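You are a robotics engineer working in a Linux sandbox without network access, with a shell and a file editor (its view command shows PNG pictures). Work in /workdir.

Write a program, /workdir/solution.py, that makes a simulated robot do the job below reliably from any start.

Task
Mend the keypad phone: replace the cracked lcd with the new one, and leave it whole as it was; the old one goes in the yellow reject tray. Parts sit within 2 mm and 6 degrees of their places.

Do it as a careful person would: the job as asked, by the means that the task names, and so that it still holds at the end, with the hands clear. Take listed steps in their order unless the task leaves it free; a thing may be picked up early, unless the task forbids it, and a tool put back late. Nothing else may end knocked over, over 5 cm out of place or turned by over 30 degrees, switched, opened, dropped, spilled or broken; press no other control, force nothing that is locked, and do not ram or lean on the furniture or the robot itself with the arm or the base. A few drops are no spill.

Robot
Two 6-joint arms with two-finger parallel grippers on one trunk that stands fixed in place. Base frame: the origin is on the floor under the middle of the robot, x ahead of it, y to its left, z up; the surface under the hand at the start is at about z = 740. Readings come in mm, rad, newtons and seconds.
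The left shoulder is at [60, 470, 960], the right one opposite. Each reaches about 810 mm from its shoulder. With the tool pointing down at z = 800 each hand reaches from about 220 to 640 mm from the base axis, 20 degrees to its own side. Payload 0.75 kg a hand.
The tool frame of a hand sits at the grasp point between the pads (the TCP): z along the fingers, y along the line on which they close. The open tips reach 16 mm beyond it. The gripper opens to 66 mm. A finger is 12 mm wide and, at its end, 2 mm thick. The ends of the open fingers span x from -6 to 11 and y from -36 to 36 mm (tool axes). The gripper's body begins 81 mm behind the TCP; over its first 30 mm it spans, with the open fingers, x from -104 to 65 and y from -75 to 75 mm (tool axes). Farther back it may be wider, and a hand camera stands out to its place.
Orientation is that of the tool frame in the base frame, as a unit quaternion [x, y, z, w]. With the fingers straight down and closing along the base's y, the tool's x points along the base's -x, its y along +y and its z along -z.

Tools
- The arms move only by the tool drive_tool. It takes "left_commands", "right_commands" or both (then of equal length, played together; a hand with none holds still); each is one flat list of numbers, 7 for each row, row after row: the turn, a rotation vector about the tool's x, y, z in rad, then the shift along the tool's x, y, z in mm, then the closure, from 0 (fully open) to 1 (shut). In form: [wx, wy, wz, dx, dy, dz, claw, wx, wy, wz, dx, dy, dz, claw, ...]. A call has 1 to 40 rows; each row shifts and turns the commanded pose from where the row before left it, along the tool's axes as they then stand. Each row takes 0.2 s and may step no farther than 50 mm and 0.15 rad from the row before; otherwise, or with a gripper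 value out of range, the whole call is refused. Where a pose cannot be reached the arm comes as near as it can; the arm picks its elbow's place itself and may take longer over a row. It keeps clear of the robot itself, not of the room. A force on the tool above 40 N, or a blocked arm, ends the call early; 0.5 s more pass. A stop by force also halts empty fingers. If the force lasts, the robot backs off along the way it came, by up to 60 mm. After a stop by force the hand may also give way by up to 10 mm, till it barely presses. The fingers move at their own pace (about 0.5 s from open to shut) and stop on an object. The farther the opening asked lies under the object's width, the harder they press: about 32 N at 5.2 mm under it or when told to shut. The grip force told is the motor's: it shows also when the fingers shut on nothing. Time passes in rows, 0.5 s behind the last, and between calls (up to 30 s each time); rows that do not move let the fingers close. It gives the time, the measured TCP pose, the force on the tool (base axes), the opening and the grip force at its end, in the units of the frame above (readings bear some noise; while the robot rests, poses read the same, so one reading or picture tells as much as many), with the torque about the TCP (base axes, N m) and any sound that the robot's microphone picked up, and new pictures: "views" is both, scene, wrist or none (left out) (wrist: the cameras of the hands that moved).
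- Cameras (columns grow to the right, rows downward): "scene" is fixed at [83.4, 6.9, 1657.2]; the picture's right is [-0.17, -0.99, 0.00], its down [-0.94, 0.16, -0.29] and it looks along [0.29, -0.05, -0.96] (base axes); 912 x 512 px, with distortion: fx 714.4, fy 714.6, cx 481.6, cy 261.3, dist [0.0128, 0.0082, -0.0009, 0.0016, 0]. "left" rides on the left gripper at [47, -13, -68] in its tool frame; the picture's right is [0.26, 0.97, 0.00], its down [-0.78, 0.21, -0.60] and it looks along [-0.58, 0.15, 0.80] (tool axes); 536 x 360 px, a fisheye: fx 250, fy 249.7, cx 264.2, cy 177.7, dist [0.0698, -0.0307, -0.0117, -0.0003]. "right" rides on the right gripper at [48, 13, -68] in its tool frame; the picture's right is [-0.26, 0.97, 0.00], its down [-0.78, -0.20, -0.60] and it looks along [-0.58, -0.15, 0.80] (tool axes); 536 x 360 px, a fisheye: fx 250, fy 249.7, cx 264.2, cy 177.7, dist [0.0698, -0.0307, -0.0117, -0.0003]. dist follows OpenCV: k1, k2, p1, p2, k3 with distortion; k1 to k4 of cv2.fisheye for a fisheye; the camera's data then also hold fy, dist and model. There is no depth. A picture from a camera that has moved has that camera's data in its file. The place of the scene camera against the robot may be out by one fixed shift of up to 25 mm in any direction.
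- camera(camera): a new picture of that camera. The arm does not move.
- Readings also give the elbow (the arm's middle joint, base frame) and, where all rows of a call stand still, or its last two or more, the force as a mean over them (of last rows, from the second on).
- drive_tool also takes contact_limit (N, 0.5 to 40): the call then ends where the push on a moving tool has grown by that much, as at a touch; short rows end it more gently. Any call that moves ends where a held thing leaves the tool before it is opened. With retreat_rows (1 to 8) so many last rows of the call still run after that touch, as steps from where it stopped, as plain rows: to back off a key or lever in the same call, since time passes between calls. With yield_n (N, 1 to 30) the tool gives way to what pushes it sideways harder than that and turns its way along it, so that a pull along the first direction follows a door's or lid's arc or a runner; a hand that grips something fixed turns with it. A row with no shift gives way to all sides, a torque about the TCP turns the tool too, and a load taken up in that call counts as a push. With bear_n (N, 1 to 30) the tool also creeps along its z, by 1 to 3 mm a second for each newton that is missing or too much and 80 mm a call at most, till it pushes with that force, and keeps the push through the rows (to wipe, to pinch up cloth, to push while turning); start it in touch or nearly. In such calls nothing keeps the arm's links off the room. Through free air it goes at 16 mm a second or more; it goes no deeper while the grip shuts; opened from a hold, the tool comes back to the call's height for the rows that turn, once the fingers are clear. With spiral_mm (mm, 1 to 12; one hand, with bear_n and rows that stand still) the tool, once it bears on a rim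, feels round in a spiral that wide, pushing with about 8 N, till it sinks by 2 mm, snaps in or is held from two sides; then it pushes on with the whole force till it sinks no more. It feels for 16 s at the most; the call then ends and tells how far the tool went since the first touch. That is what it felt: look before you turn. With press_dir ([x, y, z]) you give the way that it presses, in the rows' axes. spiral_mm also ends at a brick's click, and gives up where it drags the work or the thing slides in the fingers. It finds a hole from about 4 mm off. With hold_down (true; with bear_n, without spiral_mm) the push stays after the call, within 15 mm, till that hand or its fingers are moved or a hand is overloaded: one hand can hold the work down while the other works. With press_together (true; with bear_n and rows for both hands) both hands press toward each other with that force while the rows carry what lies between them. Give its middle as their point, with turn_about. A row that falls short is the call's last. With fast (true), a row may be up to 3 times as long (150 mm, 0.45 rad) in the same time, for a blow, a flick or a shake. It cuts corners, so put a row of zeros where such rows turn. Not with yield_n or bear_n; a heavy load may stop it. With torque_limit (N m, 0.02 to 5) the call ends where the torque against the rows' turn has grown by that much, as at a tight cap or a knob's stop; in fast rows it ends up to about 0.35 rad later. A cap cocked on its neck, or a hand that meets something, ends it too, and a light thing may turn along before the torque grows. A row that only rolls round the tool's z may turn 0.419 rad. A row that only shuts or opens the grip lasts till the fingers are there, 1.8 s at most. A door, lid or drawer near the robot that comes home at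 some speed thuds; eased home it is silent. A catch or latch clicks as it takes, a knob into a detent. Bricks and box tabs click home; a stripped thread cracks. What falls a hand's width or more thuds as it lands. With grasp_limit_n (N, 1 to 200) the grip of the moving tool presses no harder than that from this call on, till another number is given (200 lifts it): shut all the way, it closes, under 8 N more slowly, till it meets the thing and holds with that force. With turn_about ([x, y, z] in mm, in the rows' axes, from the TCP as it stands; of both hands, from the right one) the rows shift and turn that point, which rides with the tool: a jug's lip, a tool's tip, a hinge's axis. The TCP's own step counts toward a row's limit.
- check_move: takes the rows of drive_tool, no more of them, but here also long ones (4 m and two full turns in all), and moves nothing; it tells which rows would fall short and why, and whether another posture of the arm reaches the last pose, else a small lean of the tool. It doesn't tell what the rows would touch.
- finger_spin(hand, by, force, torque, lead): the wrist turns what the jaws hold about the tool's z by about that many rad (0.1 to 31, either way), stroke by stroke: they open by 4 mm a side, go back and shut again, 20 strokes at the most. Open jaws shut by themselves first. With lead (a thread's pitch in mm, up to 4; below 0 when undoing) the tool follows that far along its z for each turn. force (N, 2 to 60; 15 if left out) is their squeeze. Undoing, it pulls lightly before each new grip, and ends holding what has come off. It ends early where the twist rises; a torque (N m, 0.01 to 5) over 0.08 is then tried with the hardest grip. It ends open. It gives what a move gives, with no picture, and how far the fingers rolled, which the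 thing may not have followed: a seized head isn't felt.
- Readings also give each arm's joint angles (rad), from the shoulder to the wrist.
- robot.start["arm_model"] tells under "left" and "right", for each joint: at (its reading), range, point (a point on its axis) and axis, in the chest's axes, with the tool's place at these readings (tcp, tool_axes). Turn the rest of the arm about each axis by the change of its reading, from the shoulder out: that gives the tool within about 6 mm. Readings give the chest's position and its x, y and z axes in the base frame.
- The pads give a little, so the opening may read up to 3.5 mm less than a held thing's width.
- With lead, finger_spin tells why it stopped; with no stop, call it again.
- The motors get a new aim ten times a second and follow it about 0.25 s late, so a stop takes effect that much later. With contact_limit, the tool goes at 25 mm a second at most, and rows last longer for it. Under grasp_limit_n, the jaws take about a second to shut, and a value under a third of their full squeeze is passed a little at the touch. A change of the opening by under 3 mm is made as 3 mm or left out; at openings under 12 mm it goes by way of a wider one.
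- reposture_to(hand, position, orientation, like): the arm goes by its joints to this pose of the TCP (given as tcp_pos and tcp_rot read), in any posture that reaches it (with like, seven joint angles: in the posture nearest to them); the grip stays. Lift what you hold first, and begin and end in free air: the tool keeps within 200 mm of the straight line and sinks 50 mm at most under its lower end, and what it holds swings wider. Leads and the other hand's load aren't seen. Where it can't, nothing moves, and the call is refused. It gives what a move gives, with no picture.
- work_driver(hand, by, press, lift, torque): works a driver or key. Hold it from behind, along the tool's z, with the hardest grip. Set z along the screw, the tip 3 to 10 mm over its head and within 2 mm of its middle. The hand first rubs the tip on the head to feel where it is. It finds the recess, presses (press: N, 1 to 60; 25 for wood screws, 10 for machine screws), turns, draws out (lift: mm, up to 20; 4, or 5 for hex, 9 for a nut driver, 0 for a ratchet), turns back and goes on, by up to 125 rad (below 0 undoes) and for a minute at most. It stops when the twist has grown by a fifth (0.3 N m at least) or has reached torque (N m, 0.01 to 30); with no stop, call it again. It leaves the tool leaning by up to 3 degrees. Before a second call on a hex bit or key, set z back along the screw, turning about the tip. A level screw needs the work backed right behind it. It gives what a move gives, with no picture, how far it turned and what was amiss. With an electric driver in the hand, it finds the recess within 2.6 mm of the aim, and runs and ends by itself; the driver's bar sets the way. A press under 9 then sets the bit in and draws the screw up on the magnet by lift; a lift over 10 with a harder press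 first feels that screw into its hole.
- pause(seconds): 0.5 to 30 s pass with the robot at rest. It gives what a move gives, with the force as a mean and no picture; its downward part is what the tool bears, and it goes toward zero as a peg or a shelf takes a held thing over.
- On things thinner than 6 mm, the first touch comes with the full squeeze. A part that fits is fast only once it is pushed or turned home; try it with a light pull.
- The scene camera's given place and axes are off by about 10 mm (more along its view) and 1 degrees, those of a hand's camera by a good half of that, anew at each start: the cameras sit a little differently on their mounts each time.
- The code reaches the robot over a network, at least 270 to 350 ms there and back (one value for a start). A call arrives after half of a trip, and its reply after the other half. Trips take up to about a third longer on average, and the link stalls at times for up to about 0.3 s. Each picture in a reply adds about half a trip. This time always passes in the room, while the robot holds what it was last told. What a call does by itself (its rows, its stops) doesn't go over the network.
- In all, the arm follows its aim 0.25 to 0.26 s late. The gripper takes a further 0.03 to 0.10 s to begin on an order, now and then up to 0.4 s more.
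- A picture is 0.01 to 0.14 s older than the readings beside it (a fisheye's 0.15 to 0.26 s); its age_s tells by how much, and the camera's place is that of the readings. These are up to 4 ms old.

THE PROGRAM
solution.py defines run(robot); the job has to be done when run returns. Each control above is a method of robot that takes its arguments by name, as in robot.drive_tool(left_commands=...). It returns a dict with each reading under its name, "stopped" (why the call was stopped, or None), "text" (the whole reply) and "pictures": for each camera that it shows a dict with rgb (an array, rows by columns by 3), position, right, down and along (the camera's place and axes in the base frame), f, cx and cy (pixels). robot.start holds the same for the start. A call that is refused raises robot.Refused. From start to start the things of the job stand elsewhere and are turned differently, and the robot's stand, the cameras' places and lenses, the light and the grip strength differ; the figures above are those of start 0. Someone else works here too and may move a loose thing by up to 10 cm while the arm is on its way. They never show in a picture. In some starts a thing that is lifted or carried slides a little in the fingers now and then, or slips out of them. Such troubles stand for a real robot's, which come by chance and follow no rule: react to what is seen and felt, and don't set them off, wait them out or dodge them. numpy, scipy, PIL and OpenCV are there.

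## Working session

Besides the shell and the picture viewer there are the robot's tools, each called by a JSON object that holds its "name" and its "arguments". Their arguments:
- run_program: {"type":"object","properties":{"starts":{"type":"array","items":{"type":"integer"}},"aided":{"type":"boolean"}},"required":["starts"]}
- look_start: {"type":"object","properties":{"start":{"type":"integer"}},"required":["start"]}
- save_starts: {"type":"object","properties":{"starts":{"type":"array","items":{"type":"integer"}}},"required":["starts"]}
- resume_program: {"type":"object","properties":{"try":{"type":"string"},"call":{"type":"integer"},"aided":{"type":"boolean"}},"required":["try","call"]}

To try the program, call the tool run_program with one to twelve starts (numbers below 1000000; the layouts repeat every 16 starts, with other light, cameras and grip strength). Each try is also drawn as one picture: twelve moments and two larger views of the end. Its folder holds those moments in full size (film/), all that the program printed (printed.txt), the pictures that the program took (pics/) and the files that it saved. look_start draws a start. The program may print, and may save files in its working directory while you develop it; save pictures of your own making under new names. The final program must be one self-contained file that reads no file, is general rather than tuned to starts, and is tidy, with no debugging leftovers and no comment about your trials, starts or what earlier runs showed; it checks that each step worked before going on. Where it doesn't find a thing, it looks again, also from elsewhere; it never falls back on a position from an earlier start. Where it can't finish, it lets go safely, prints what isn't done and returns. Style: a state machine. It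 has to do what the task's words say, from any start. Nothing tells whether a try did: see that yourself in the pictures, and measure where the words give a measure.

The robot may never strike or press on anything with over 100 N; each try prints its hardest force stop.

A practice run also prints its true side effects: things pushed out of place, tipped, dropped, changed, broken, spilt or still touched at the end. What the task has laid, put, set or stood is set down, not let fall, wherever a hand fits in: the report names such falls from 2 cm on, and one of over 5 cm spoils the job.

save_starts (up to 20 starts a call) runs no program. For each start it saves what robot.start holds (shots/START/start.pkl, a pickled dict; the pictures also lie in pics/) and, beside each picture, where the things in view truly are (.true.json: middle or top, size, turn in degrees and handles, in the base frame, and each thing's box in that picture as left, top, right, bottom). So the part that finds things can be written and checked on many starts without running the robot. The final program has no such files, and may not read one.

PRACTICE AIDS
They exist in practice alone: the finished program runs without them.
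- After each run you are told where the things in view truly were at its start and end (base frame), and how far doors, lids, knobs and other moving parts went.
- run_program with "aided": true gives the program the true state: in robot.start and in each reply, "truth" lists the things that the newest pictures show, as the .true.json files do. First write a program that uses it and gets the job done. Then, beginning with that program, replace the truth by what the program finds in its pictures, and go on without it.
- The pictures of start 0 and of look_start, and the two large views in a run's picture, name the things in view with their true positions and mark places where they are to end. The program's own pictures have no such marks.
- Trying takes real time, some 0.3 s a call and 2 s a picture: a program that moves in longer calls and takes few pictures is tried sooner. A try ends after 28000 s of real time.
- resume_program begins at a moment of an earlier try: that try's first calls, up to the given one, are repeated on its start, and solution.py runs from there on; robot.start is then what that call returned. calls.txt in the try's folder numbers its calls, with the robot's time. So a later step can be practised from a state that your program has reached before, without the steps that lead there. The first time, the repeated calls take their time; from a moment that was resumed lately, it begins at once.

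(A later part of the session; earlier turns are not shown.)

{"name": "run_program", "arguments": {"starts": [117,118,119,120,121,122,123,124,125,126,127,128]}}

```text
start 117: the program ran to its end; ended at 655 s after 392 calls; force stops 0; side effects: none; picture: runs/052_start117/film.png
truly, at the start (base frame, mm): key mat middle [426.0, 54.0, 772.0], turned -90.0 degrees; keypad phone body middle [426.0, 80.0, 764.0], turned -90.0 degrees; new lcd middle [359.0, 332.0, 754.0], turned -56.0 degrees; fascia middle [426.0, 80.0, 770.0], turned -90.0 degrees; cracked lcd middle [426.0, 100.0, 770.0], turned -90.0 degrees; yellow reject tray top [543.0, -161.0, 744.0], turned -100.0 degrees; spares board middle [355.0, 338.0, 746.0], turned -56.0 degrees; reject tray middle [543.0, -161.0, 751.0], turned -100.0 degrees; keypad leaflet middle [746.0, 24.0, 873.0], turned -96.0 degrees
truly, at the end (base frame, mm): key mat middle [426.0, 53.0, 772.0], turned -90.0 degrees; keypad phone body middle [426.0, 80.0, 764.0], turned -90.0 degrees; new lcd middle [426.0, 100.0, 770.0], turned -90.0 degrees; fascia middle [426.0, 80.0, 770.0], turned -90.0 degrees; cracked lcd middle [544.0, -165.0, 746.0], turned -100.0 degrees; yellow reject tray top [544.0, -160.0, 744.0], turned -100.0 degrees; black test lead middle [318.0, -470.0, 742.0]; spares board middle [356.0, 338.0, 746.0], turned -56.0 degrees; black test plug middle [445.0, -420.0, 745.0], turned -90.0 degrees; black test plug middle [445.0, -520.0, 745.0], turned -90.0 degrees; supply switch middle [586.0, -503.0, 817.0], slid to 0.0 (shut 0.0, open 14.0)
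truly, parts that move: supply switch slides from 0 (shut) to 14 (open) mm: 0 at the start, 0 to 0 on the way, 0 at the end
While trying to put the cracked LCD in the tray: the cracked LCD has moved.
While trying to put the cracked LCD in the tray: the fingers did not get round the cracked LCD.
While trying to put the cracked LCD in the tray: the cracked LCD was hemmed in and had to be drawn clear.
The phone is mended.

start 118: the program ran to its end; ended at 497 s after 299 calls; force stops 0; side effects: none; picture: runs/052_start118/film.png
truly, at the start (base frame, mm): key mat middle [376.0, 4.0, 772.0], turned -90.0 degrees; keypad phone body middle [376.0, 30.0, 764.0], turned -90.0 degrees; new lcd middle [333.0, 262.0, 754.0], turned -126.0 degrees; fascia middle [376.0, 30.0, 770.0], turned -90.0 degrees; cracked lcd middle [376.0, 50.0, 770.0], turned -90.0 degrees; yellow reject tray top [346.0, -138.0, 744.0], turned -99.0 degrees; reject tray middle [346.0, -138.0, 751.0], turned -99.0 degrees; spares board middle [337.0, 267.0, 746.0], turned -126.0 degrees; keypad leaflet middle [593.0, 45.0, 873.0], turned -97.0 degrees; black test plug middle [395.0, -470.0, 745.0], turned -90.0 degrees; black test lead middle [268.0, -520.0, 742.0]; supply switch middle [536.0, -553.0, 817.0], slid to 0.0 (shut 0.0, open 14.0)
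truly, at the end (base frame, mm): key mat middle [376.0, 3.0, 772.0], turned -90.0 degrees; keypad phone body middle [376.0, 30.0, 764.0], turned -90.0 degrees; new lcd middle [376.0, 50.0, 770.0], turned -90.0 degrees; fascia middle [376.0, 30.0, 770.0], turned -90.0 degrees; cracked lcd middle [348.0, -145.0, 746.0], turned -99.0 degrees; yellow reject tray top [347.0, -136.0, 744.0], turned -99.0 degrees; black test lead middle [268.0, -520.0, 742.0]; black test plug middle [395.0, -470.0, 745.0], turned -90.0 degrees; spares board middle [337.0, 267.0, 746.0], turned -126.0 degrees; black test plug middle [395.0, -570.0, 745.0], turned -90.0 degrees; supply switch middle [536.0, -553.0, 817.0], slid to 0.0 (shut 0.0, open 14.0); reject tray middle [347.0, -136.0, 751.0], turned -99.0 degrees
truly, parts that move: supply switch slides from 0 (shut) to 14 (open) mm: 0 at the start, 0 to 0 on the way, 0 at the end
The phone is mended.

start 119: the program ran to its end; ended at 781 s after 376 calls; force stops 0; side effects: none; picture: runs/052_start119/film.png
truly, at the start (base frame, mm): key mat middle [426.0, 3.0, 772.0], turned -90.0 degrees; keypad phone body middle [426.0, 30.0, 764.0], turned -90.0 degrees; new lcd middle [345.0, 238.0, 754.0], turned -110.0 degrees; fascia middle [426.0, 30.0, 770.0], turned -90.0 degrees; cracked lcd middle [426.0, 50.0, 770.0], turned -90.0 degrees; yellow reject tray top [383.0, -204.0, 744.0], turned -94.0 degrees; spares board middle [347.0, 245.0, 746.0], turned -110.0 degrees; reject tray middle [383.0, -204.0, 751.0], turned -94.0 degrees; keypad leaflet middle [657.0, 33.0, 873.0], turned -78.0 degrees
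truly, at the end (base frame, mm): key mat middle [426.0, 3.0, 772.0], turned -90.0 degrees; keypad phone body middle [426.0, 30.0, 764.0], turned -90.0 degrees; new lcd middle [426.0, 50.0, 770.0], turned -90.0 degrees; fascia middle [426.0, 30.0, 770.0], turned -90.0 degrees; cracked lcd middle [384.0, -211.0, 746.0], turned -95.0 degrees; yellow reject tray top [383.0, -203.0, 744.0], turned -94.0 degrees; black test lead middle [318.0, -520.0, 742.0]; spares board middle [347.0, 245.0, 746.0], turned -110.0 degrees; black test plug middle [445.0, -470.0, 745.0], turned -90.0 degrees; black test plug middle [445.0, -570.0, 745.0], turned -90.0 degrees; reject tray middle [383.0, -203.0, 751.0], turned -94.0 degrees; supply switch middle [586.0, -553.0, 817.0], slid to 0.0 (shut 0.0, open 14.0)
truly, parts that move: supply switch slides from 0 (shut) to 14 (open) mm: 0 at the start, 0 to 0 on the way, 0 at the end
While trying to put the cracked LCD in the tray: the cracked LCD slipped out of the fingers.
While trying to put the cracked LCD in the tray: the cracked LCD is not where it was.
The phone is mended.

start 120: the program ran to its end; ended at 489 s after 289 calls; force stops 0; side effects: none; picture: runs/052_start120/film.png
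truly, at the start (base frame, mm): key mat middle [376.0, 3.0, 772.0], turned -90.0 degrees; keypad phone body middle [376.0, 30.0, 764.0], turned -90.0 degrees; new lcd middle [320.0, 155.0, 754.0], turned -97.0 degrees; fascia middle [376.0, 30.0, 770.0], turned -90.0 degrees; cracked lcd middle [376.0, 50.0, 770.0], turned -90.0 degrees; yellow reject tray top [345.0, -155.0, 744.0], turned -71.0 degrees; spares board middle [321.0, 162.0, 746.0], turned -97.0 degrees; reject tray middle [345.0, -155.0, 751.0], turned -71.0 degrees; keypad leaflet middle [604.0, 71.0, 873.0], turned -81.0 degrees
truly, at the end (base frame, mm): key mat middle [376.0, 3.0, 772.0], turned -90.0 degrees; keypad phone body middle [376.0, 30.0, 764.0], turned -90.0 degrees; new lcd middle [376.0, 50.0, 770.0], turned -90.0 degrees; fascia middle [376.0, 30.0, 770.0], turned -90.0 degrees; cracked lcd middle [345.0, -158.0, 746.0], turned -71.0 degrees; yellow reject tray top [346.0, -154.0, 744.0], turned -71.0 degrees; black test lead middle [268.0, -520.0, 742.0]; black test plug middle [395.0, -470.0, 745.0], turned -90.0 degrees; black test plug middle [395.0, -570.0, 745.0], turned -90.0 degrees; supply switch middle [536.0, -553.0, 817.0], slid to 0.0 (shut 0.0, open 14.0); spares board middle [321.0, 162.0, 746.0], turned -97.0 degrees; reject tray middle [346.0, -154.0, 751.0], turned -71.0 degrees
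truly, parts that move: supply switch slides from 0 (shut) to 14 (open) mm: 0 at the start, 0 to 0 on the way, 0 at the end
The phone is mended.

start 121: the program ran to its end; ended at 482 s after 313 calls; force stops 0; side effects: none; picture: runs/052_start121/film.png
truly, at the start (base frame, mm): key mat middle [376.0, 53.0, 772.0], turned -90.0 degrees; keypad phone body middle [376.0, 80.0, 764.0], turned -90.0 degrees; new lcd middle [323.0, 258.0, 754.0], turned -74.0 degrees; fascia middle [376.0, 80.0, 770.0], turned -90.0 degrees; cracked lcd middle [376.0, 100.0, 770.0], turned -90.0 degrees; yellow reject tray top [342.0, -118.0, 744.0], turned -74.0 degrees; reject tray middle [342.0, -118.0, 751.0], turned -74.0 degrees; spares board middle [321.0, 265.0, 746.0], turned -74.0 degrees; keypad leaflet middle [676.0, -8.0, 873.0], turned -96.0 degrees; black test plug middle [395.0, -420.0, 745.0], turned -90.0 degrees
truly, at the end (base frame, mm): key mat middle [376.0, 53.0, 772.0], turned -90.0 degrees; keypad phone body middle [376.0, 80.0, 764.0], turned -90.0 degrees; new lcd middle [376.0, 100.0, 770.0], turned -90.0 degrees; fascia middle [376.0, 80.0, 770.0], turned -90.0 degrees; cracked lcd middle [346.0, -124.0, 746.0], turned -74.0 degrees; yellow reject tray top [342.0, -119.0, 744.0], turned -74.0 degrees; black test lead middle [268.0, -470.0, 742.0]; black test plug middle [395.0, -420.0, 745.0], turned -90.0 degrees; black test plug middle [395.0, -520.0, 745.0], turned -90.0 degrees; spares board middle [321.0, 265.0, 746.0], turned -74.0 degrees; supply switch middle [536.0, -503.0, 817.0], slid to 0.0 (shut 0.0, open 14.0); reject tray middle [342.0, -119.0, 751.0], turned -74.0 degrees
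truly, parts that move: supply switch slides from 0 (shut) to 14 (open) mm: 0 at the start, 0 to 0 on the way, 0 at the end
The phone is mended.

start 122: the program ran to its end; ended at 835 s after 543 calls; force stops 0; side effects: none; picture: runs/052_start122/film.png
truly, at the start (base frame, mm): key mat middle [476.0, 53.0, 772.0], turned -90.0 degrees; keypad phone body middle [476.0, 80.0, 764.0], turned -90.0 degrees; new lcd middle [567.0, 301.0, 754.0], turned -102.0 degrees; fascia middle [476.0, 80.0, 770.0], turned -90.0 degrees; cracked lcd middle [476.0, 100.0, 770.0], turned -90.0 degrees; yellow reject tray top [424.0, -85.0, 744.0], turned -58.0 degrees; reject tray middle [424.0, -85.0, 751.0], turned -58.0 degrees; spares board middle [568.0, 308.0, 746.0], turned -102.0 degrees
truly, at the end (base frame, mm): key mat middle [476.0, 53.0, 772.0], turned -90.0 degrees; keypad phone body middle [476.0, 80.0, 764.0], turned -90.0 degrees; new lcd middle [476.0, 100.0, 770.0], turned -90.0 degrees; fascia middle [476.0, 80.0, 770.0], turned -90.0 degrees; cracked lcd middle [427.0, -88.0, 746.0], turned -58.0 degrees; yellow reject tray top [424.0, -85.0, 744.0], turned -58.0 degrees; black test lead middle [368.0, -470.0, 742.0]; black test plug middle [495.0, -420.0, 745.0], turned -90.0 degrees; black test plug middle [495.0, -520.0, 745.0], turned -90.0 degrees
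While trying to fit the new LCD: the new LCD slipped out of the fingers.
While trying to fit the new LCD: the new LCD was hemmed in and had to be drawn clear.
While trying to fit the new LCD: the new LCD was hemmed in and had to be drawn clear.
While trying to fit the new LCD: the fingers did not get round the new LCD.
While trying to fit the new LCD: the fingers did not get round the new LCD.
While trying to fit the new LCD: the new LCD was hemmed in and had to be drawn clear.
The phone is mended.

start 123: the program ran to its end; ended at 561 s after 326 calls; force stops 0; side effects: none; picture: runs/052_start123/film.png
truly, at the start (base frame, mm): key mat middle [426.0, -47.0, 772.0], turned -90.0 degrees; keypad phone body middle [426.0, -20.0, 764.0], turned -90.0 degrees; new lcd middle [346.0, 152.0, 754.0], turned -105.0 degrees; fascia middle [426.0, -20.0, 770.0], turned -90.0 degrees; cracked lcd middle [426.0, 0.0, 770.0], turned -90.0 degrees; yellow reject tray top [439.0, -255.0, 744.0], turned -66.0 degrees; spares board middle [348.0, 158.0, 746.0], turned -105.0 degrees; reject tray middle [439.0, -255.0, 751.0], turned -66.0 degrees; keypad leaflet middle [645.0, 73.0, 873.0], turned -82.0 degrees; black test lead middle [318.0, -570.0, 742.0]
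truly, at the end (base frame, mm): key mat middle [426.0, -46.0, 772.0], turned -90.0 degrees; keypad phone body middle [426.0, -20.0, 764.0], turned -90.0 degrees; new lcd middle [426.0, 0.0, 770.0], turned -90.0 degrees; fascia middle [426.0, -20.0, 770.0], turned -90.0 degrees; cracked lcd middle [437.0, -259.0, 746.0], turned -157.0 degrees; yellow reject tray top [440.0, -255.0, 744.0], turned -67.0 degrees; black test lead middle [318.0, -570.0, 742.0]; black test plug middle [445.0, -520.0, 745.0], turned -90.0 degrees; reject tray middle [440.0, -255.0, 751.0], turned -67.0 degrees; black test plug middle [445.0, -620.0, 745.0], turned -90.0 degrees; spares board middle [348.0, 158.0, 746.0], turned -105.0 degrees
truly, parts that move: supply switch slides from 0 (shut) to 14 (open) mm: 0 at the start, 0 to 0 on the way, 0 at the end
The phone is mended.

start 124: the program ran to its end; ended at 538 s after 311 calls; force stops 0; side effects: none; picture: runs/052_start124/film.png
truly, at the start (base frame, mm): key mat middle [426.0, -97.0, 772.0], turned -90.0 degrees; keypad phone body middle [426.0, -70.0, 764.0], turned -90.0 degrees; new lcd middle [500.0, 164.0, 754.0], turned -95.0 degrees; fascia middle [426.0, -70.0, 770.0], turned -90.0 degrees; cracked lcd middle [426.0, -50.0, 770.0], turned -90.0 degrees; yellow reject tray top [521.0, 7.0, 744.0], turned 101.0 degrees; reject tray middle [521.0, 7.0, 751.0], turned 101.0 degrees; spares board middle [501.0, 171.0, 746.0], turned -95.0 degrees; keypad leaflet middle [729.0, -13.0, 873.0], turned -96.0 degrees; black test plug middle [445.0, -570.0, 745.0], turned -90.0 degrees
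truly, at the end (base frame, mm): key mat middle [426.0, -97.0, 772.0], turned -90.0 degrees; keypad phone body middle [426.0, -70.0, 764.0], turned -90.0 degrees; new lcd middle [426.0, -50.0, 770.0], turned -90.0 degrees; fascia middle [426.0, -70.0, 770.0], turned -90.0 degrees; cracked lcd middle [520.0, 5.0, 746.0], turned -140.0 degrees; yellow reject tray top [522.0, 8.0, 744.0], turned 101.0 degrees; black test lead middle [318.0, -620.0, 742.0]; black test plug middle [445.0, -570.0, 745.0], turned -90.0 degrees; black test plug middle [445.0, -670.0, 745.0], turned -90.0 degrees
The phone is mended.

start 125: the program ran to its end; ended at 538 s after 320 calls; force stops 0; side effects: none; picture: runs/052_start125/film.png
truly, at the start (base frame, mm): key mat middle [376.0, -97.0, 772.0], turned -90.0 degrees; keypad phone body middle [376.0, -70.0, 764.0], turned -90.0 degrees; new lcd middle [398.0, 161.0, 754.0], turned -92.0 degrees; fascia middle [376.0, -70.0, 770.0], turned -90.0 degrees; cracked lcd middle [376.0, -50.0, 770.0], turned -90.0 degrees; yellow reject tray top [327.0, -244.0, 744.0], turned -83.0 degrees; reject tray middle [327.0, -244.0, 751.0], turned -83.0 degrees; spares board middle [399.0, 168.0, 746.0], turned -92.0 degrees; keypad leaflet middle [669.0, -82.0, 873.0], turned -105.0 degrees; black test plug middle [395.0, -570.0, 745.0], turned -90.0 degrees
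truly, at the end (base frame, mm): key mat middle [376.0, -96.0, 772.0], turned -90.0 degrees; keypad phone body middle [376.0, -70.0, 764.0], turned -90.0 degrees; new lcd middle [376.0, -50.0, 770.0], turned -90.0 degrees; fascia middle [376.0, -70.0, 770.0], turned -90.0 degrees; cracked lcd middle [328.0, -246.0, 746.0], turned -83.0 degrees; yellow reject tray top [328.0, -244.0, 744.0], turned -83.0 degrees; black test lead middle [268.0, -620.0, 742.0]; reject tray middle [328.0, -244.0, 751.0], turned -83.0 degrees; black test plug middle [395.0, -570.0, 745.0], turned -90.0 degrees; black test plug middle [395.0, -670.0, 745.0], turned -90.0 degrees; spares board middle [399.0, 168.0, 746.0], turned -92.0 degrees; supply switch middle [536.0, -653.0, 817.0], slid to 0.0 (shut 0.0, open 14.0)
truly, parts that move: supply switch slides from 0 (shut) to 14 (open) mm: 0 at the start, 0 to 0 on the way, 0 at the end
While trying to take the fascia off: the fascia slipped out of the fingers.
The phone is mended.

start 126: the program ran to its end; ended at 676 s after 385 calls; force stops 0; side effects: none; picture: runs/052_start126/film.png
truly, at the start (base frame, mm): key mat middle [376.0, -47.0, 772.0], turned -90.0 degrees; keypad phone body middle [376.0, -20.0, 764.0], turned -90.0 degrees; new lcd middle [374.0, 217.0, 754.0], turned -112.0 degrees; fascia middle [376.0, -20.0, 770.0], turned -90.0 degrees; cracked lcd middle [376.0, 0.0, 770.0], turned -90.0 degrees; yellow reject tray top [493.0, -56.0, 744.0], turned 64.0 degrees; reject tray middle [493.0, -56.0, 751.0], turned 64.0 degrees; spares board middle [377.0, 224.0, 746.0], turned -112.0 degrees; keypad leaflet middle [697.0, -75.0, 873.0], turned -83.0 degrees
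truly, at the end (base frame, mm): key mat middle [376.0, -46.0, 772.0], turned -90.0 degrees; keypad phone body middle [376.0, -20.0, 764.0], turned -90.0 degrees; new lcd middle [376.0, 0.0, 770.0], turned -90.0 degrees; fascia middle [376.0, -20.0, 770.0], turned -90.0 degrees; cracked lcd middle [493.0, -55.0, 746.0], turned -131.0 degrees; yellow reject tray top [495.0, -55.0, 744.0], turned 64.0 degrees; black test lead middle [268.0, -570.0, 742.0]; black test plug middle [395.0, -520.0, 745.0], turned -90.0 degrees; spares board middle [377.0, 224.0, 746.0], turned -112.0 degrees; black test plug middle [395.0, -620.0, 745.0], turned -90.0 degrees; supply switch middle [536.0, -603.0, 817.0], slid to 0.0 (shut 0.0, open 14.0)
truly, parts that move: supply switch slides from 0 (shut) to 14 (open) mm: 0 at the start, 0 to 0 on the way, 0 at the end
While trying to take the fascia off: the fascia slipped out of the fingers.
While trying to fit the new LCD: the new LCD slipped out of the fingers.
While trying to fit the new LCD: the new LCD slipped out of the fingers.
The phone is mended.

start 127: the program ran to its end; ended at 492 s after 284 calls; force stops 0; side effects: none; picture: runs/052_start127/film.png
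truly, at the start (base frame, mm): key mat middle [426.0, -96.0, 772.0], turned -90.0 degrees; keypad phone body middle [426.0, -70.0, 764.0], turned -90.0 degrees; new lcd middle [364.0, 53.0, 754.0], turned -105.0 degrees; fascia middle [426.0, -70.0, 770.0], turned -90.0 degrees; cracked lcd middle [426.0, -50.0, 770.0], turned -90.0 degrees; yellow reject tray top [376.0, -257.0, 744.0], turned -78.0 degrees; reject tray middle [376.0, -257.0, 751.0], turned -78.0 degrees; spares board middle [366.0, 60.0, 746.0], turned -105.0 degrees; black test plug middle [445.0, -570.0, 745.0], turned -90.0 degrees; supply switch middle [586.0, -653.0, 817.0], slid to 0.0 (shut 0.0, open 14.0); black test lead middle [318.0, -620.0, 742.0]; black test plug middle [445.0, -670.0, 745.0], turned -90.0 degrees; keypad leaflet middle [753.0, -145.0, 873.0], turned -94.0 degrees
truly, at the end (base frame, mm): key mat middle [426.0, -96.0, 772.0], turned -90.0 degrees; keypad phone body middle [426.0, -70.0, 764.0], turned -90.0 degrees; new lcd middle [426.0, -50.0, 770.0], turned -90.0 degrees; fascia middle [426.0, -70.0, 770.0], turned -90.0 degrees; cracked lcd middle [374.0, -259.0, 746.0], turned -77.0 degrees; yellow reject tray top [376.0, -257.0, 744.0], turned -78.0 degrees; black test lead middle [318.0, -620.0, 742.0]; reject tray middle [376.0, -257.0, 751.0], turned -78.0 degrees; black test plug middle [445.0, -570.0, 745.0], turned -90.0 degrees; black test plug middle [445.0, -670.0, 745.0], turned -90.0 degrees
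truly, parts that move: supply switch slides from 0 (shut) to 14 (open) mm: 0 at the start, 0 to 0 on the way, 0 at the end
The phone is mended.

start 128: the program ran to its end; ended at 506 s after 279 calls; force stops 0; side effects: none; picture: runs/052_start128/film.png
truly, at the start (base frame, mm): key mat middle [376.0, 4.0, 772.0], turned -90.0 degrees; keypad phone body middle [376.0, 30.0, 764.0], turned -90.0 degrees; new lcd middle [496.0, 260.0, 754.0], turned -78.0 degrees; fascia middle [376.0, 30.0, 770.0], turned -90.0 degrees; cracked lcd middle [376.0, 50.0, 770.0], turned -90.0 degrees; yellow reject tray top [366.0, -208.0, 744.0], turned -65.0 degrees; reject tray middle [366.0, -208.0, 751.0], turned -65.0 degrees; keypad leaflet middle [577.0, -61.0, 873.0], turned -94.0 degrees; spares board middle [494.0, 267.0, 746.0], turned -78.0 degrees
truly, at the end (base frame, mm): key mat middle [376.0, 3.0, 772.0], turned -90.0 degrees; keypad phone body middle [376.0, 30.0, 764.0], turned -90.0 degrees; new lcd middle [376.0, 50.0, 770.0], turned -90.0 degrees; fascia middle [376.0, 30.0, 770.0], turned -90.0 degrees; cracked lcd middle [368.0, -211.0, 746.0], turned -66.0 degrees; yellow reject tray top [367.0, -207.0, 744.0], turned -65.0 degrees; black test lead middle [268.0, -520.0, 742.0]; black test plug middle [395.0, -470.0, 745.0], turned -90.0 degrees; black test plug middle [395.0, -570.0, 745.0], turned -90.0 degrees; reject tray middle [367.0, -207.0, 751.0], turned -65.0 degrees; supply switch middle [536.0, -553.0, 817.0], slid to 0.0 (shut 0.0, open 14.0); spares board middle [494.0, 267.0, 746.0], turned -78.0 degrees
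truly, parts that move: supply switch slides from 0 (shut) to 14 (open) mm: 0 at the start, 0 to 0 on the way, 0 at the end
While trying to fit the fascia: the fascia has moved.
The phone is mended.
```

```bash
cd /workdir && sed -n 420,860p solution.py
```

```text
TABLE = 740.0
BRIGHT = np.array([0.33, 0.34, 0.33])
RED = np.array([1.0, -1.0, 0.0])
GREEN = np.array([-1.0, 1.0, 0.0])
ORANGE = np.array([0.8, 0.0, -0.8])
YELLOW = np.array([0.4, 0.4, -0.8])
PALE = np.array([0.5, 0.25, 0.25])
TRAY_COLOUR = dict(hues=(32, 65), saturation=0.45)
STEEP = 22.0


class Patch:
    """A plainly coloured piece of a thing: its area in mm2, its place on the thing, its hues and least saturation.

    Without hues it is white: far paler than most of what lies round it.
    """

    def __init__(self, area, place=(0.0, 0.0, 0.0), hues=None, saturation=0.28):
        self.area, self.place, self.hues, self.saturation = area, place, hues, saturation

    def shows(self, picture, points):
        """Which of a grid of points have this colour, and which of them are in view."""
        colours, in_view = picture.colours(points)
        if self.hues is None:
            paleness = colours.min(-1)
            return in_view & (paleness > 1.4 * np.median(np.r_[paleness[in_view], 0.0])), in_view
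        hue, saturation, value = cv2.split(cv2.cvtColor(colours, cv2.COLOR_RGB2HSV))
        return (in_view & (value > 50) & (saturation > self.saturation)
                & ((hue - self.hues[0]) % 360 < self.hues[1] - self.hues[0])), in_view

    def blobs(self, picture, centre, radius, pitch=1.25):
        """Middles of such pieces in the level square round a base-frame point, the nearest first."""
        line = np.arange(-radius, radius, pitch)
        mask = self.shows(picture, (centre + grid(line, line)).reshape(len(line), -1, 3))[0]
        _, _, stats, middles = cv2.connectedComponentsWithStats(mask.astype(np.uint8))
        fitting = np.abs(np.log(stats[1:, cv2.CC_STAT_AREA] * pitch ** 2 / self.area) + 0.3) < 1.0
        middles = middles[1:][fitting] * pitch - radius
        return [centre + np.r_[m, 0.0] for m in sorted(middles, key=np.linalg.norm)]


class Island(Patch):
    """A piece that lacks the colour of what lies round it."""

    def shows(self, picture, points):
        coloured, in_view = super().shows(picture, points)
        return in_view & ~coloured, in_view


def fascia_model(plate=0.0):
    """A red frame with two windows, whose plate lies so far under the top."""
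    return Model(rectangle(-57.0, 57.0, 25.0, 0.0, RED, drop=6.2, corner=10.0)
                 + rectangle(-46.5, -7.5, 18.2, -plate, RED, drop=0.45, hole=True)
                 + rectangle(3.65, 49.25, 18.2, -plate, RED, drop=0.45, hole=True),
                 0.6, [Patch(2600.0, (-2.0, 0.0, 0.0), (-18, 16))])


def mat_model():
    """Twelve dark keys, and a row with a green, a grey and a red one."""
    def key(row, column, tint):
        x, y = 8.6 * (row - 2), 11.5 * (column - 1)
        return rectangle(x - 3.85, x + 3.85, 5.3, 0.0, tint, corner=1.2, y=y, spacing=2.7)

    grey, side = grid([-18.7, -15.7], [-2.5, 0.0, 2.5]), np.array([0.0, 11.5, 0.0])
    return Model(sum((key(row, column, -BRIGHT) for row in range(1, 5) for column in range(3)),
                     key(0, 0, 1.5 * GREEN) + key(0, 2, RED)), 0.42,
                 [Patch(80.0, (-17.2, -11.5, 0.0), (85, 170), 0.25), Patch(80.0, (-17.2, 11.5, 0.0), (-18, 12), 0.3)],
                 [(grey - side, grey, GREEN, 8.0), (grey + side, grey, RED, 12.0)])


def mat_back_model():
    """An evenly white rectangle."""
    border = rectangle(-21.5, 21.5, 17.0, 0.0, BRIGHT, corner=3.0, spacing=8.0).point
    return Model(rectangle(-24.0, 24.0, 19.5, 0.0, PALE, spacing=2.5), 0.8, [Patch(1900.0)],
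                 [(0.5 * border, border, BRIGHT, 2.0)])


def tab_model(edges, depth, marks, tint=ORANGE):
    """An LCD with these edges and marks, and an orange tab so far under the top at one end."""
    tab = grid([30.0, 31.5, 33.0], [-4.5, -1.5, 1.5, 4.5], -depth)
    return Model(edges + rectangle(25.0, 36.0, 8.0, -depth, tint, sides='XyY', spacing=1.3), 0.55,
                 [Patch(200.0, (28.5, 0.0, 0.0), (10, 38))], marks + [(tab, tab - (15.0, 0.0, -depth), ORANGE, 15.0)])


def lcd_model():
    """A glass in a pale frame."""
    frame = rectangle(-20.6, 20.6, 16.6, 0.0, BRIGHT, corner=4.0, spacing=6.0)
    return tab_model(rectangle(-22.0, 22.0, 18.0, 0.0, PALE, drop=np.nan, sides='xyY')
                     + segment((22.0, -16.5, 0), (22.0, -9.5, 0), (1, 0, 0), PALE, np.nan)
                     + segment((22.0, 9.5, 0), (22.0, 16.5, 0), (1, 0, 0), PALE, np.nan)
                     + segment((22.0, -6.0, 0), (22.0, 6.0, 0), (1, 0, 0), -ORANGE, np.nan)
                     + rectangle(-20.5, 20.5, 16.5, 0.0, BRIGHT, hole=True),
                     3.6, [(frame.point, frame.point - 4.5 * frame.out, BRIGHT, 0.0)])


def lcd_back_model():
    border = rectangle(-20.6, 20.6, 16.6, 0.0, BRIGHT, corner=4.0, spacing=6.0).point
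    return tab_model(rectangle(-22.0, 22.0, 18.0, 0.0, PALE), 1.7, [(0.6 * border, border, BRIGHT, 2.0)])


def rejected_lcd_model():
    """Either face of an LCD, with the tray's yellow all round it."""
    lcd = tab_model(rectangle(-22.0, 22.0, 18.0, 0.0, -YELLOW, drop=3.6), 3.6, [], RED)
    lcd.patches.append(Island(1700.0, (2.0, 0.0, 0.0), **TRAY_COLOUR))
    return lcd


def fitted_lcd_model():
    """The LCD in the opened phone, next to the white sheet that lies under the keys."""
    lcd = lcd_model()
    lcd.edges += rectangle(38.1, 78.2, 19.2, -3.8, BRIGHT, corner=3.0)
    return lcd


def tray_model():
    return Model(rectangle(-55.0, 55.0, 45.0, 0.0, YELLOW, drop=22.0, corner=11.0, spacing=3.0),
                 0.6, [Patch(10500.0, **TRAY_COLOUR)])


class Surface:
    """The table as one picture shows it: its usual tone and brightness."""

    AREA = grid(np.arange(200.0, 480.0, 6.0), np.arange(-350.0, 350.0, 6.0), TABLE)

    def __init__(self, picture):
        self.picture = picture
        tone, light = self.looks(self.AREA)
        counts, bins = np.histogram(tone, np.arange(-0.1, 0.25, 0.005))
        self.tone = bins[np.convolve(counts, np.ones(7), 'same').argmax()] + 0.0025
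        self.light = np.median(np.r_[light[np.abs(tone - self.tone) < 0.02], 0.0])

    def looks(self, points):
        """How much bluer than red, and how bright, those of the points are that are in view."""
        colours, in_view = self.picture.colours(points)
        colours = colours[in_view]
        return (colours[:, 2] - colours[:, 0]) / (colours.sum(1) + 30.0), colours.sum(1)

    def covered(self, points):
        """How many of the points show something other than the table."""
        return int((np.abs(self.looks(points)[0] - self.tone) > 0.04).sum())

    def is_paper(self, points):
        tone, light = self.looks(points)
        return ((np.abs(tone - self.tone + 0.1) < 0.06) & (light > 0.9 * self.light)).sum() > 0.35 * len(tone)


class Thing:
    """Something that the cameras can find: its looks, its size and where it was last seen.

    looks are the models of the faces that it may turn up, and model is the one that was last seen.
    top is the height at which it is looked for, and footprint what it takes up of the table.
    """

    def __init__(self, name, model, size, top, footprint=None):
        self.name, self.front, self.top = name, model, top
        self.length, self.width, self.height = size
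        self.footprint = footprint or size[:2]
        self.pose = self.home = self.back = None
        self.show(model)

    def show(self, model):
        self.model, self.looks = model, [model]

    def rim(self, margin=0.0):
        """Points round the thing's top, in its own frame."""
        x, y = self.length / 2 + margin, self.width / 2 + margin
        return rectangle(-x, x, y, 0.0, BRIGHT, corner=0.0, spacing=8.0).point

    def hull(self):
        return grid([-self.length / 2, self.length / 2], [-self.width / 2, self.width / 2], [0.0, -self.height])


class Handle:
    """Two faces by which a part can be held: their distance, the opening for coming down round them,
    and the least and the most depth of the fingers under the part's top."""

    def __init__(self, width, spread, depths):
        self.width, self.spread, self.depths = width, spread, depths


class Part(Thing):
    """A part of the phone. It is held by its sides; by its ends only where it leans on something,
    and by its flange, if it has one, only where it lies on its face.

    faces are the models of its front, of its back, and of whatever other looks it may have.
    snaps tells whether it clicks home, and push is the most that it is pressed with. home is its
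    place in the phone until it is first taken out. seat is the pose that it is to get there, as
    read in the grasp that will put it in, so that the arm's errors cancel.
    """

    def __init__(self, name, faces, size, top, sides, ends, push, snaps, home=None, footprint=None, flange=None):
        super().__init__(name, faces[0], size, top, footprint)
        self.faces, self.back = faces, faces[1]
        self.sides, self.ends, self.flange = sides, ends, flange
        self.push, self.snaps, self.home = push, snaps, home
        self.seat = self.grasp = None
        self.misses = self.drags = 0

    def has_fallen(self, over):
        """Note that the part fell from over a place, and may lie on either face."""
        self.pose = with_height(levelled(over), TABLE + self.height)
        self.model, self.looks = self.front, self.faces

    def to_grasp(self):
        """The pose that the hand goes by: that of the part, unless it leans too steeply for a grasp."""
        return self.pose if lean_of(self.pose) < STEEP else levelled(self.pose)

    def is_seated(self, proud, aside=3.0):
        off = inverse(self.seat) @ self.pose
        return np.hypot(*off[:2, 3]) < aside and off[2, 3] < proud and abs(yaw_of(off)) < 3.0 and lean_of(off) < 4.0

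    def foot(self):
        x, y = self.length / 2, self.width / 2
        return grid(np.linspace(-x, x, 13), np.linspace(-y, y, 7), -self.height)

    def finger_room(self, reach):
        """Points of the table beside the part, out to so far beyond the open fingers' ends."""
        beside = self.sides.spread / 2 + np.arange(4.0, reach, 5.0)
        return grid(np.linspace(-12.0, 12.0, 4), np.r_[-beside, beside], -self.height)

    def room(self):
        """Points that cover what the part and the open fingers need of the table."""
        x, y, reach = self.length / 2 + 14.0, self.width / 2 + 6.0, self.sides.spread / 2 + 16.0
        return np.r_[grid(np.linspace(-x, x, 13), np.linspace(-y, y, 7), -self.height),
                     grid([-20.0, -10.0, 0.0, 10.0, 20.0], [-reach, reach], -self.height)]


def new_things():
    """The fascia, the key mat, the cracked LCD, the new LCD (which lies on a board) and the tray.

    The fascia is longer than the fingers open: its ends are those of the bridge between its windows.
    """
    faces = (lcd_model(), lcd_back_model())
    lcd = dict(size=(44.0, 36.0, 5.5), push=26.0, snaps=True,
               sides=Handle(36.0, 48.0, (1.3, 2.7)), ends=Handle(44.0, 56.0, (1.8, 3.8)))
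    return (Part('fascia', (fascia_model(), fascia_model(6.2)), (114.0, 50.0, 7.0), TABLE + 34.0,
                 sides=Handle(50.0, 60.0, (3.8, 5.8)), ends=Handle(11.2, 28.0, (5.0, 9.0)),
                 push=33.0, snaps=True, home=shift()),
            Part('key mat', (mat_model(), mat_back_model()), (48.0, 35.0, 7.2), TABLE + 35.0,
                 sides=Handle(35.0, 48.0, (1.9, 3.8)), ends=Handle(48.0, 60.0, (4.5, 8.0)),
                 flange=Handle(39.0, 52.0, (2.2, 4.6)), push=7.0, snaps=False, home=shift(27.0, 0.0, 1.0)),
            Part('cracked LCD', faces + (rejected_lcd_model(),), top=TABLE + 32.5, home=shift(-27.0, 0.0, -1.5),
                 footprint=(72.0, 36.0), **lcd),
            Part('new LCD', faces, top=TABLE + 17.0, footprint=(90.0, 75.0), **lcd),
            Thing('tray', tray_model(), (110.0, 90.0, 22.0), TABLE + 22.0))


# ------------------------------------------------------------------ the hands

FULL_OPENING = 66.0
TIP = np.array([3.6, 0.0, 16.0])          # middle of the fingers' ends, tool frame
TIP_WIDTH = 10.0
WRIST = np.array([0.0, 0.0, -200.0, 1.0])  # where the wrist's axes meet, tool frame
DOWN = pose(np.diag([-1.0, 1.0, -1.0]))
PALM = np.array([[0.0, 0.0, -110.0, 1.0], [-32.0, 0.0, -110.0, 1.0]]).T   # core of the gripper's body, tool frame
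NEAREST = 256.0                           # any nearer, and the gripper's body meets the trunk
REACH, MOST_ROLL = 582.0, 150.0           # mm from shoulder to wrist; degrees that the hand turns either way
JOINTS = [0, 1, 3, 4, 5, 6]
ROW_MM, ROW_RAD = 30.0, 0.12
MOST_CALLS = 2000
BLOCKED = 4.5                             # N of load that tell that something is in the way
FREE_AIR = TABLE + 80.0                   # above this height of the TCP, the fingers touch nothing
SHOULDER_PLAY = 0.030                     # rad of command that friction takes when the shoulder turns round


def finger_edges(opening):
    """The outline of the two fingers' ends, as the hand's camera sees it (tool frame)."""
    parts = []
    for s in (-1.0, 1.0):
        y = s * opening / 2
        for a, b, out in (((8.91, y + s * 3.1, 13.83), (14.61, y + s * 14.8, -14.07), (1, s, 0)),
                          ((-2.0, y + s * 0.15, 13.83), (-11.92, y + s * 2.86, -14.07), (-1, -s, 0)),
                          ((6.53, y - s * 0.05, 15.94), (0.7, y - s * 0.05, 15.98), (0, -s, 0))):
            parts.append(segment(a, b, unit(np.array(out, float)), -BRIGHT, spacing=2.3 if out[0] else 1.0))
    return sum(parts[1:], parts[0])


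def finger_hulls(opening):
    """Convex pieces that cover the fingers (tool frame)."""
    tip = [(8.5, 0, 16), (8.5, 2.3, 16), (-1.3, 0, 16), (-1.3, 2.3, 16)]
    middle = [(17, 0, -25), (17, 19.5, -25), (-16, 3, -25), (-16, 19.5, -25)]
    knuckle = [(24, 0, -36), (24, 24, -36), (26, 0, -46), (26, 26, -46), (20, 0, -65), (20, 30, -65),
               (-28, 4, -60), (-28, 30, -60)]
    return [(np.array(piece, float) + (0, opening / 2, 0)) * (1, s, 1)
            for s in (-1, 1) for piece in (tip + middle, middle + knuckle)]


def trunk_room(tools):
    """For one or many tool poses: how much nearer to the trunk the hand could come."""
    return (tools @ PALM)[..., 0, :].min(-1) - NEAREST


class Stuck(Exception):
    """A step did not work, and the job can't go on."""


class Mishap(Exception):
    """A step did not work, and is worth starting again."""


class Hand:
    """One arm: its readings, its commanded pose, and moves that allow for the joints' friction."""

    def __init__(self, robot, side):
        self.robot, self.side = robot, side
        self.model = robot.start['arm_model'][side]
        self.chest = pose(np.array(robot.start['chest axes'], float).T, robot.start['chest position'])
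        self.shoulder = apply(self.chest, self.model['point'][1])
        self.snapped = False
        self.part = self.hold = self.grasp = self.picture = None
        self.take(robot.start)
        self.command = self.pose.copy()
        self.calls = 0
        self.adrift = False
        self.trail, self.weight, self.deeper = np.zeros(6), 2.5, 0.0
        self.claw = 1.0 - min(self.opening / FULL_OPENING, 1.0)
        self.mount = inverse(self.pose) @ Picture(robot.start['pictures'][side]).camera

    def take(self, reply):
        key = self.side + '_'
        self.reply = reply
        for sound in re.findall('snap|pop', ' '.join(re.findall('heard:(.*)', reply['text']))):
            self.snapped = sound == 'snap'
        self.pose = pose(Rotation.from_quat(reply[key + 'tcp_rot']).as_matrix(), reply[key + 'tcp_pos'])
        self.angles = np.array(reply[key + 'joint angles'], float)[JOINTS]
        self.opening = reply[key + 'opening']
        self.grip = reply[key + 'finger_force']
        self.wrench = np.r_[reply[key + 'ft_torque'], reply[key + 'contact_force']]

    def kinematics(self, angles):
        """The tool's pose and Jacobian at these joint angles."""
        t, axes, points = self.chest, [], []
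        for j, angle in zip(JOINTS, angles):
            axis, point = unit(np.array(self.model['axis'][j], float)), np.array(self.model['point'][j], float)
            axes.append(t[:3, :3] @ axis)
            points.append(apply(t, point))
            rot = Rotation.from_rotvec(axis * (angle - self.model['at'][j])).as_matrix()
            t = t @ pose(rot, point - rot @ point)
        tool = t @ pose(Rotation.from_matrix(np.array(self.model['tool_axes'], float).T).as_matrix(),
                        self.model['tcp'])
        return tool, np.vstack([np.transpose(axes), np.cross(axes, tool[:3, 3] - np.array(points)).T])

    def strain(self, tools):
        """For one or many tool poses: how far the arm is stretched (mm), and how far the hand is rolled (degrees)."""
        arm = (tools @ WRIST)[..., :3] - self.shoulder
        facing = np.arctan2(-tools[..., 0, 1], tools[..., 1, 1])
        return np.linalg.norm(arm, axis=-1), wrapped(np.degrees(facing - np.arctan2(arm[..., 1], arm[..., 0])))

    def leaned(self, tool):
        """A pose, leaned toward the shoulder as far as the arm needs to reach it."""
        for _ in range(40):
            if self.strain(tool)[0] <= REACH:
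                return tool
            axis = unit(np.cross(tool[:3, 2], tool[:3, 3] - self.shoulder))
            tool = moved(tool, np.r_[0.015 * axis, 0.0, 0.0, 0.0])
        raise Mishap('the %s arm does not reach there' % self.side)

    def drive(self, goals, still=0, speed=ROW_MM, **options):
        """Lead the commanded pose through these poses, then stand for some rows."""
        rows, at = [], self.command
        for goal in goals:
            step = gap(goal, at)
            count = int(max(1, np.ceil(np.linalg.norm(step[3:]) / speed), np.ceil(np.linalg.norm(step[:3]) / ROW_RAD)))
            for _ in range(count):
                ahead = moved(at, step / count)
                rows.append(list(to_twist(inverse(at) @ ahead)) + [self.claw])
                at = ahead
        rows += [[0.0] * 6 + [self.claw]] * still
        self.calls += 1
        if len(rows) > 120 or self.calls > MOST_CALLS:
            raise Stuck('the %s arm has moved more than the job should take' % self.side)
        self.command = at
        for first in range(0, len(rows), 40):
            flat = [float(v) for row in rows[first:first + 40] for v in row]
            self.take(self.robot.drive_tool(**{self.side + '_commands': flat}, **options))
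            if self.reply['stopped'] or 'out of reach' in self.reply['text']:
                self.command, self.adrift = self.pose.copy(), True
                break
        if self.part and self.opening < self.grasp.handle(self.part).width - 6.0:
            part, self.part = self.part, None
            part.has_fallen(self.pose @ self.hold)
            raise Mishap('the %s slipped out of the fingers' % part.name)
        if self.adrift:
            raise Mishap('the %s arm was stopped on its way' % self.side)

    def anchor(self):
        """In free air: make the commanded pose known again, after a call that was cut short."""
        self.command, self.adrift = self.pose.copy(), False
        with suppress(self.robot.Refused):
            self.take(self.robot.reposture_to(
                hand=self.side, position=self.pose[:3, 3].tolist(),
                orientation=Rotation.from_matrix(self.pose[:3, :3]).as_quat().tolist(),
                like=[float(a) for a in self.reply[self.side + '_joint angles']]))

    def set_opening(self, width, **options):
        self.claw = float(np.clip(1.0 - width / FULL_OPENING, 0.0, 1.0))
        self.drive([], still=5, **options)

    def travel(self, *goals):
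        """A long move. It ends some millimetres off, and up to 15 mm low unless it ends downward."""
        self.drive([moved(goal, self.trail) for goal in goals], still=1)

    def fly(self, goal, floor, lane=np.inf):
        """Go to a pose or above it, no lower than a floor. It crosses at the nearer end's x, or at a lane's."""
        start, end = (self.leaned(with_height(t, max(t[2, 3], floor))) for t in (self.pose, goal))
        way = [start] if self.pose[2, 3] < floor - 5.0 else []
        if apart(start, end) > 60.0 or np.linalg.norm(gap(end, start)[:3]) > 1.0:
            lane = max(min(start[0, 3], end[0, 3], lane), NEAREST + 20.0)
            first, last = (shift(x=lane - t[0, 3]) @ t for t in (start, end))
            middle = moved(first, gap(last, first) / 2)
            if abs((self.strain(first)[1] + self.strain(last)[1]) / 2 - self.strain(middle)[1]) > 90.0:
                middle = moved(middle, np.r_[np.pi * UP, 0.0, 0.0, 0.0])
            way += [self.leaned(t) for t in (first, middle, last)]
        self.travel(*way, end)

    def glide(self, step, height):
        """A short level move, at a height."""
        start = raised(self.command, height - self.pose[2, 3])
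        self.drive([start, shift(*step) @ start], still=1, speed=15.0)

    def land(self, goal):
        """Come down on a pose from above, and note how the arm trails and feels if it sank freely."""
        aim = moved(goal, self.trail)
        self.drive([raised(aim, 24.0), raised(aim, 12.0), aim], still=1)
        if self.load() < BLOCKED or self.pose[2, 3] > FREE_AIR:
            self.trail, self.weight = gap(self.command, self.pose), self.wrench[5]

    def sink(self, goal, margin=0.6):
        """Creep down to a pose's height, steering toward it; False where something is in the way."""
        for _ in range(20):
            miss = gap(goal, self.pose)
            left, off = -miss[5], np.hypot(miss[3], miss[4])
            if self.load() > BLOCKED or left < margin:
                return self.load() <= BLOCKED
            step = 0.6 * miss
            step[:3] -= np.clip(step[:3], -0.003, 0.003)
            step[3:5] *= max(1.0 - 0.3 / (off + 1e-6), 0.0)
            step[5] = -np.clip(0.4 * left, 0.7, 5.0)
            self.drive([moved(self.command, step)], still=1)
        return False
```

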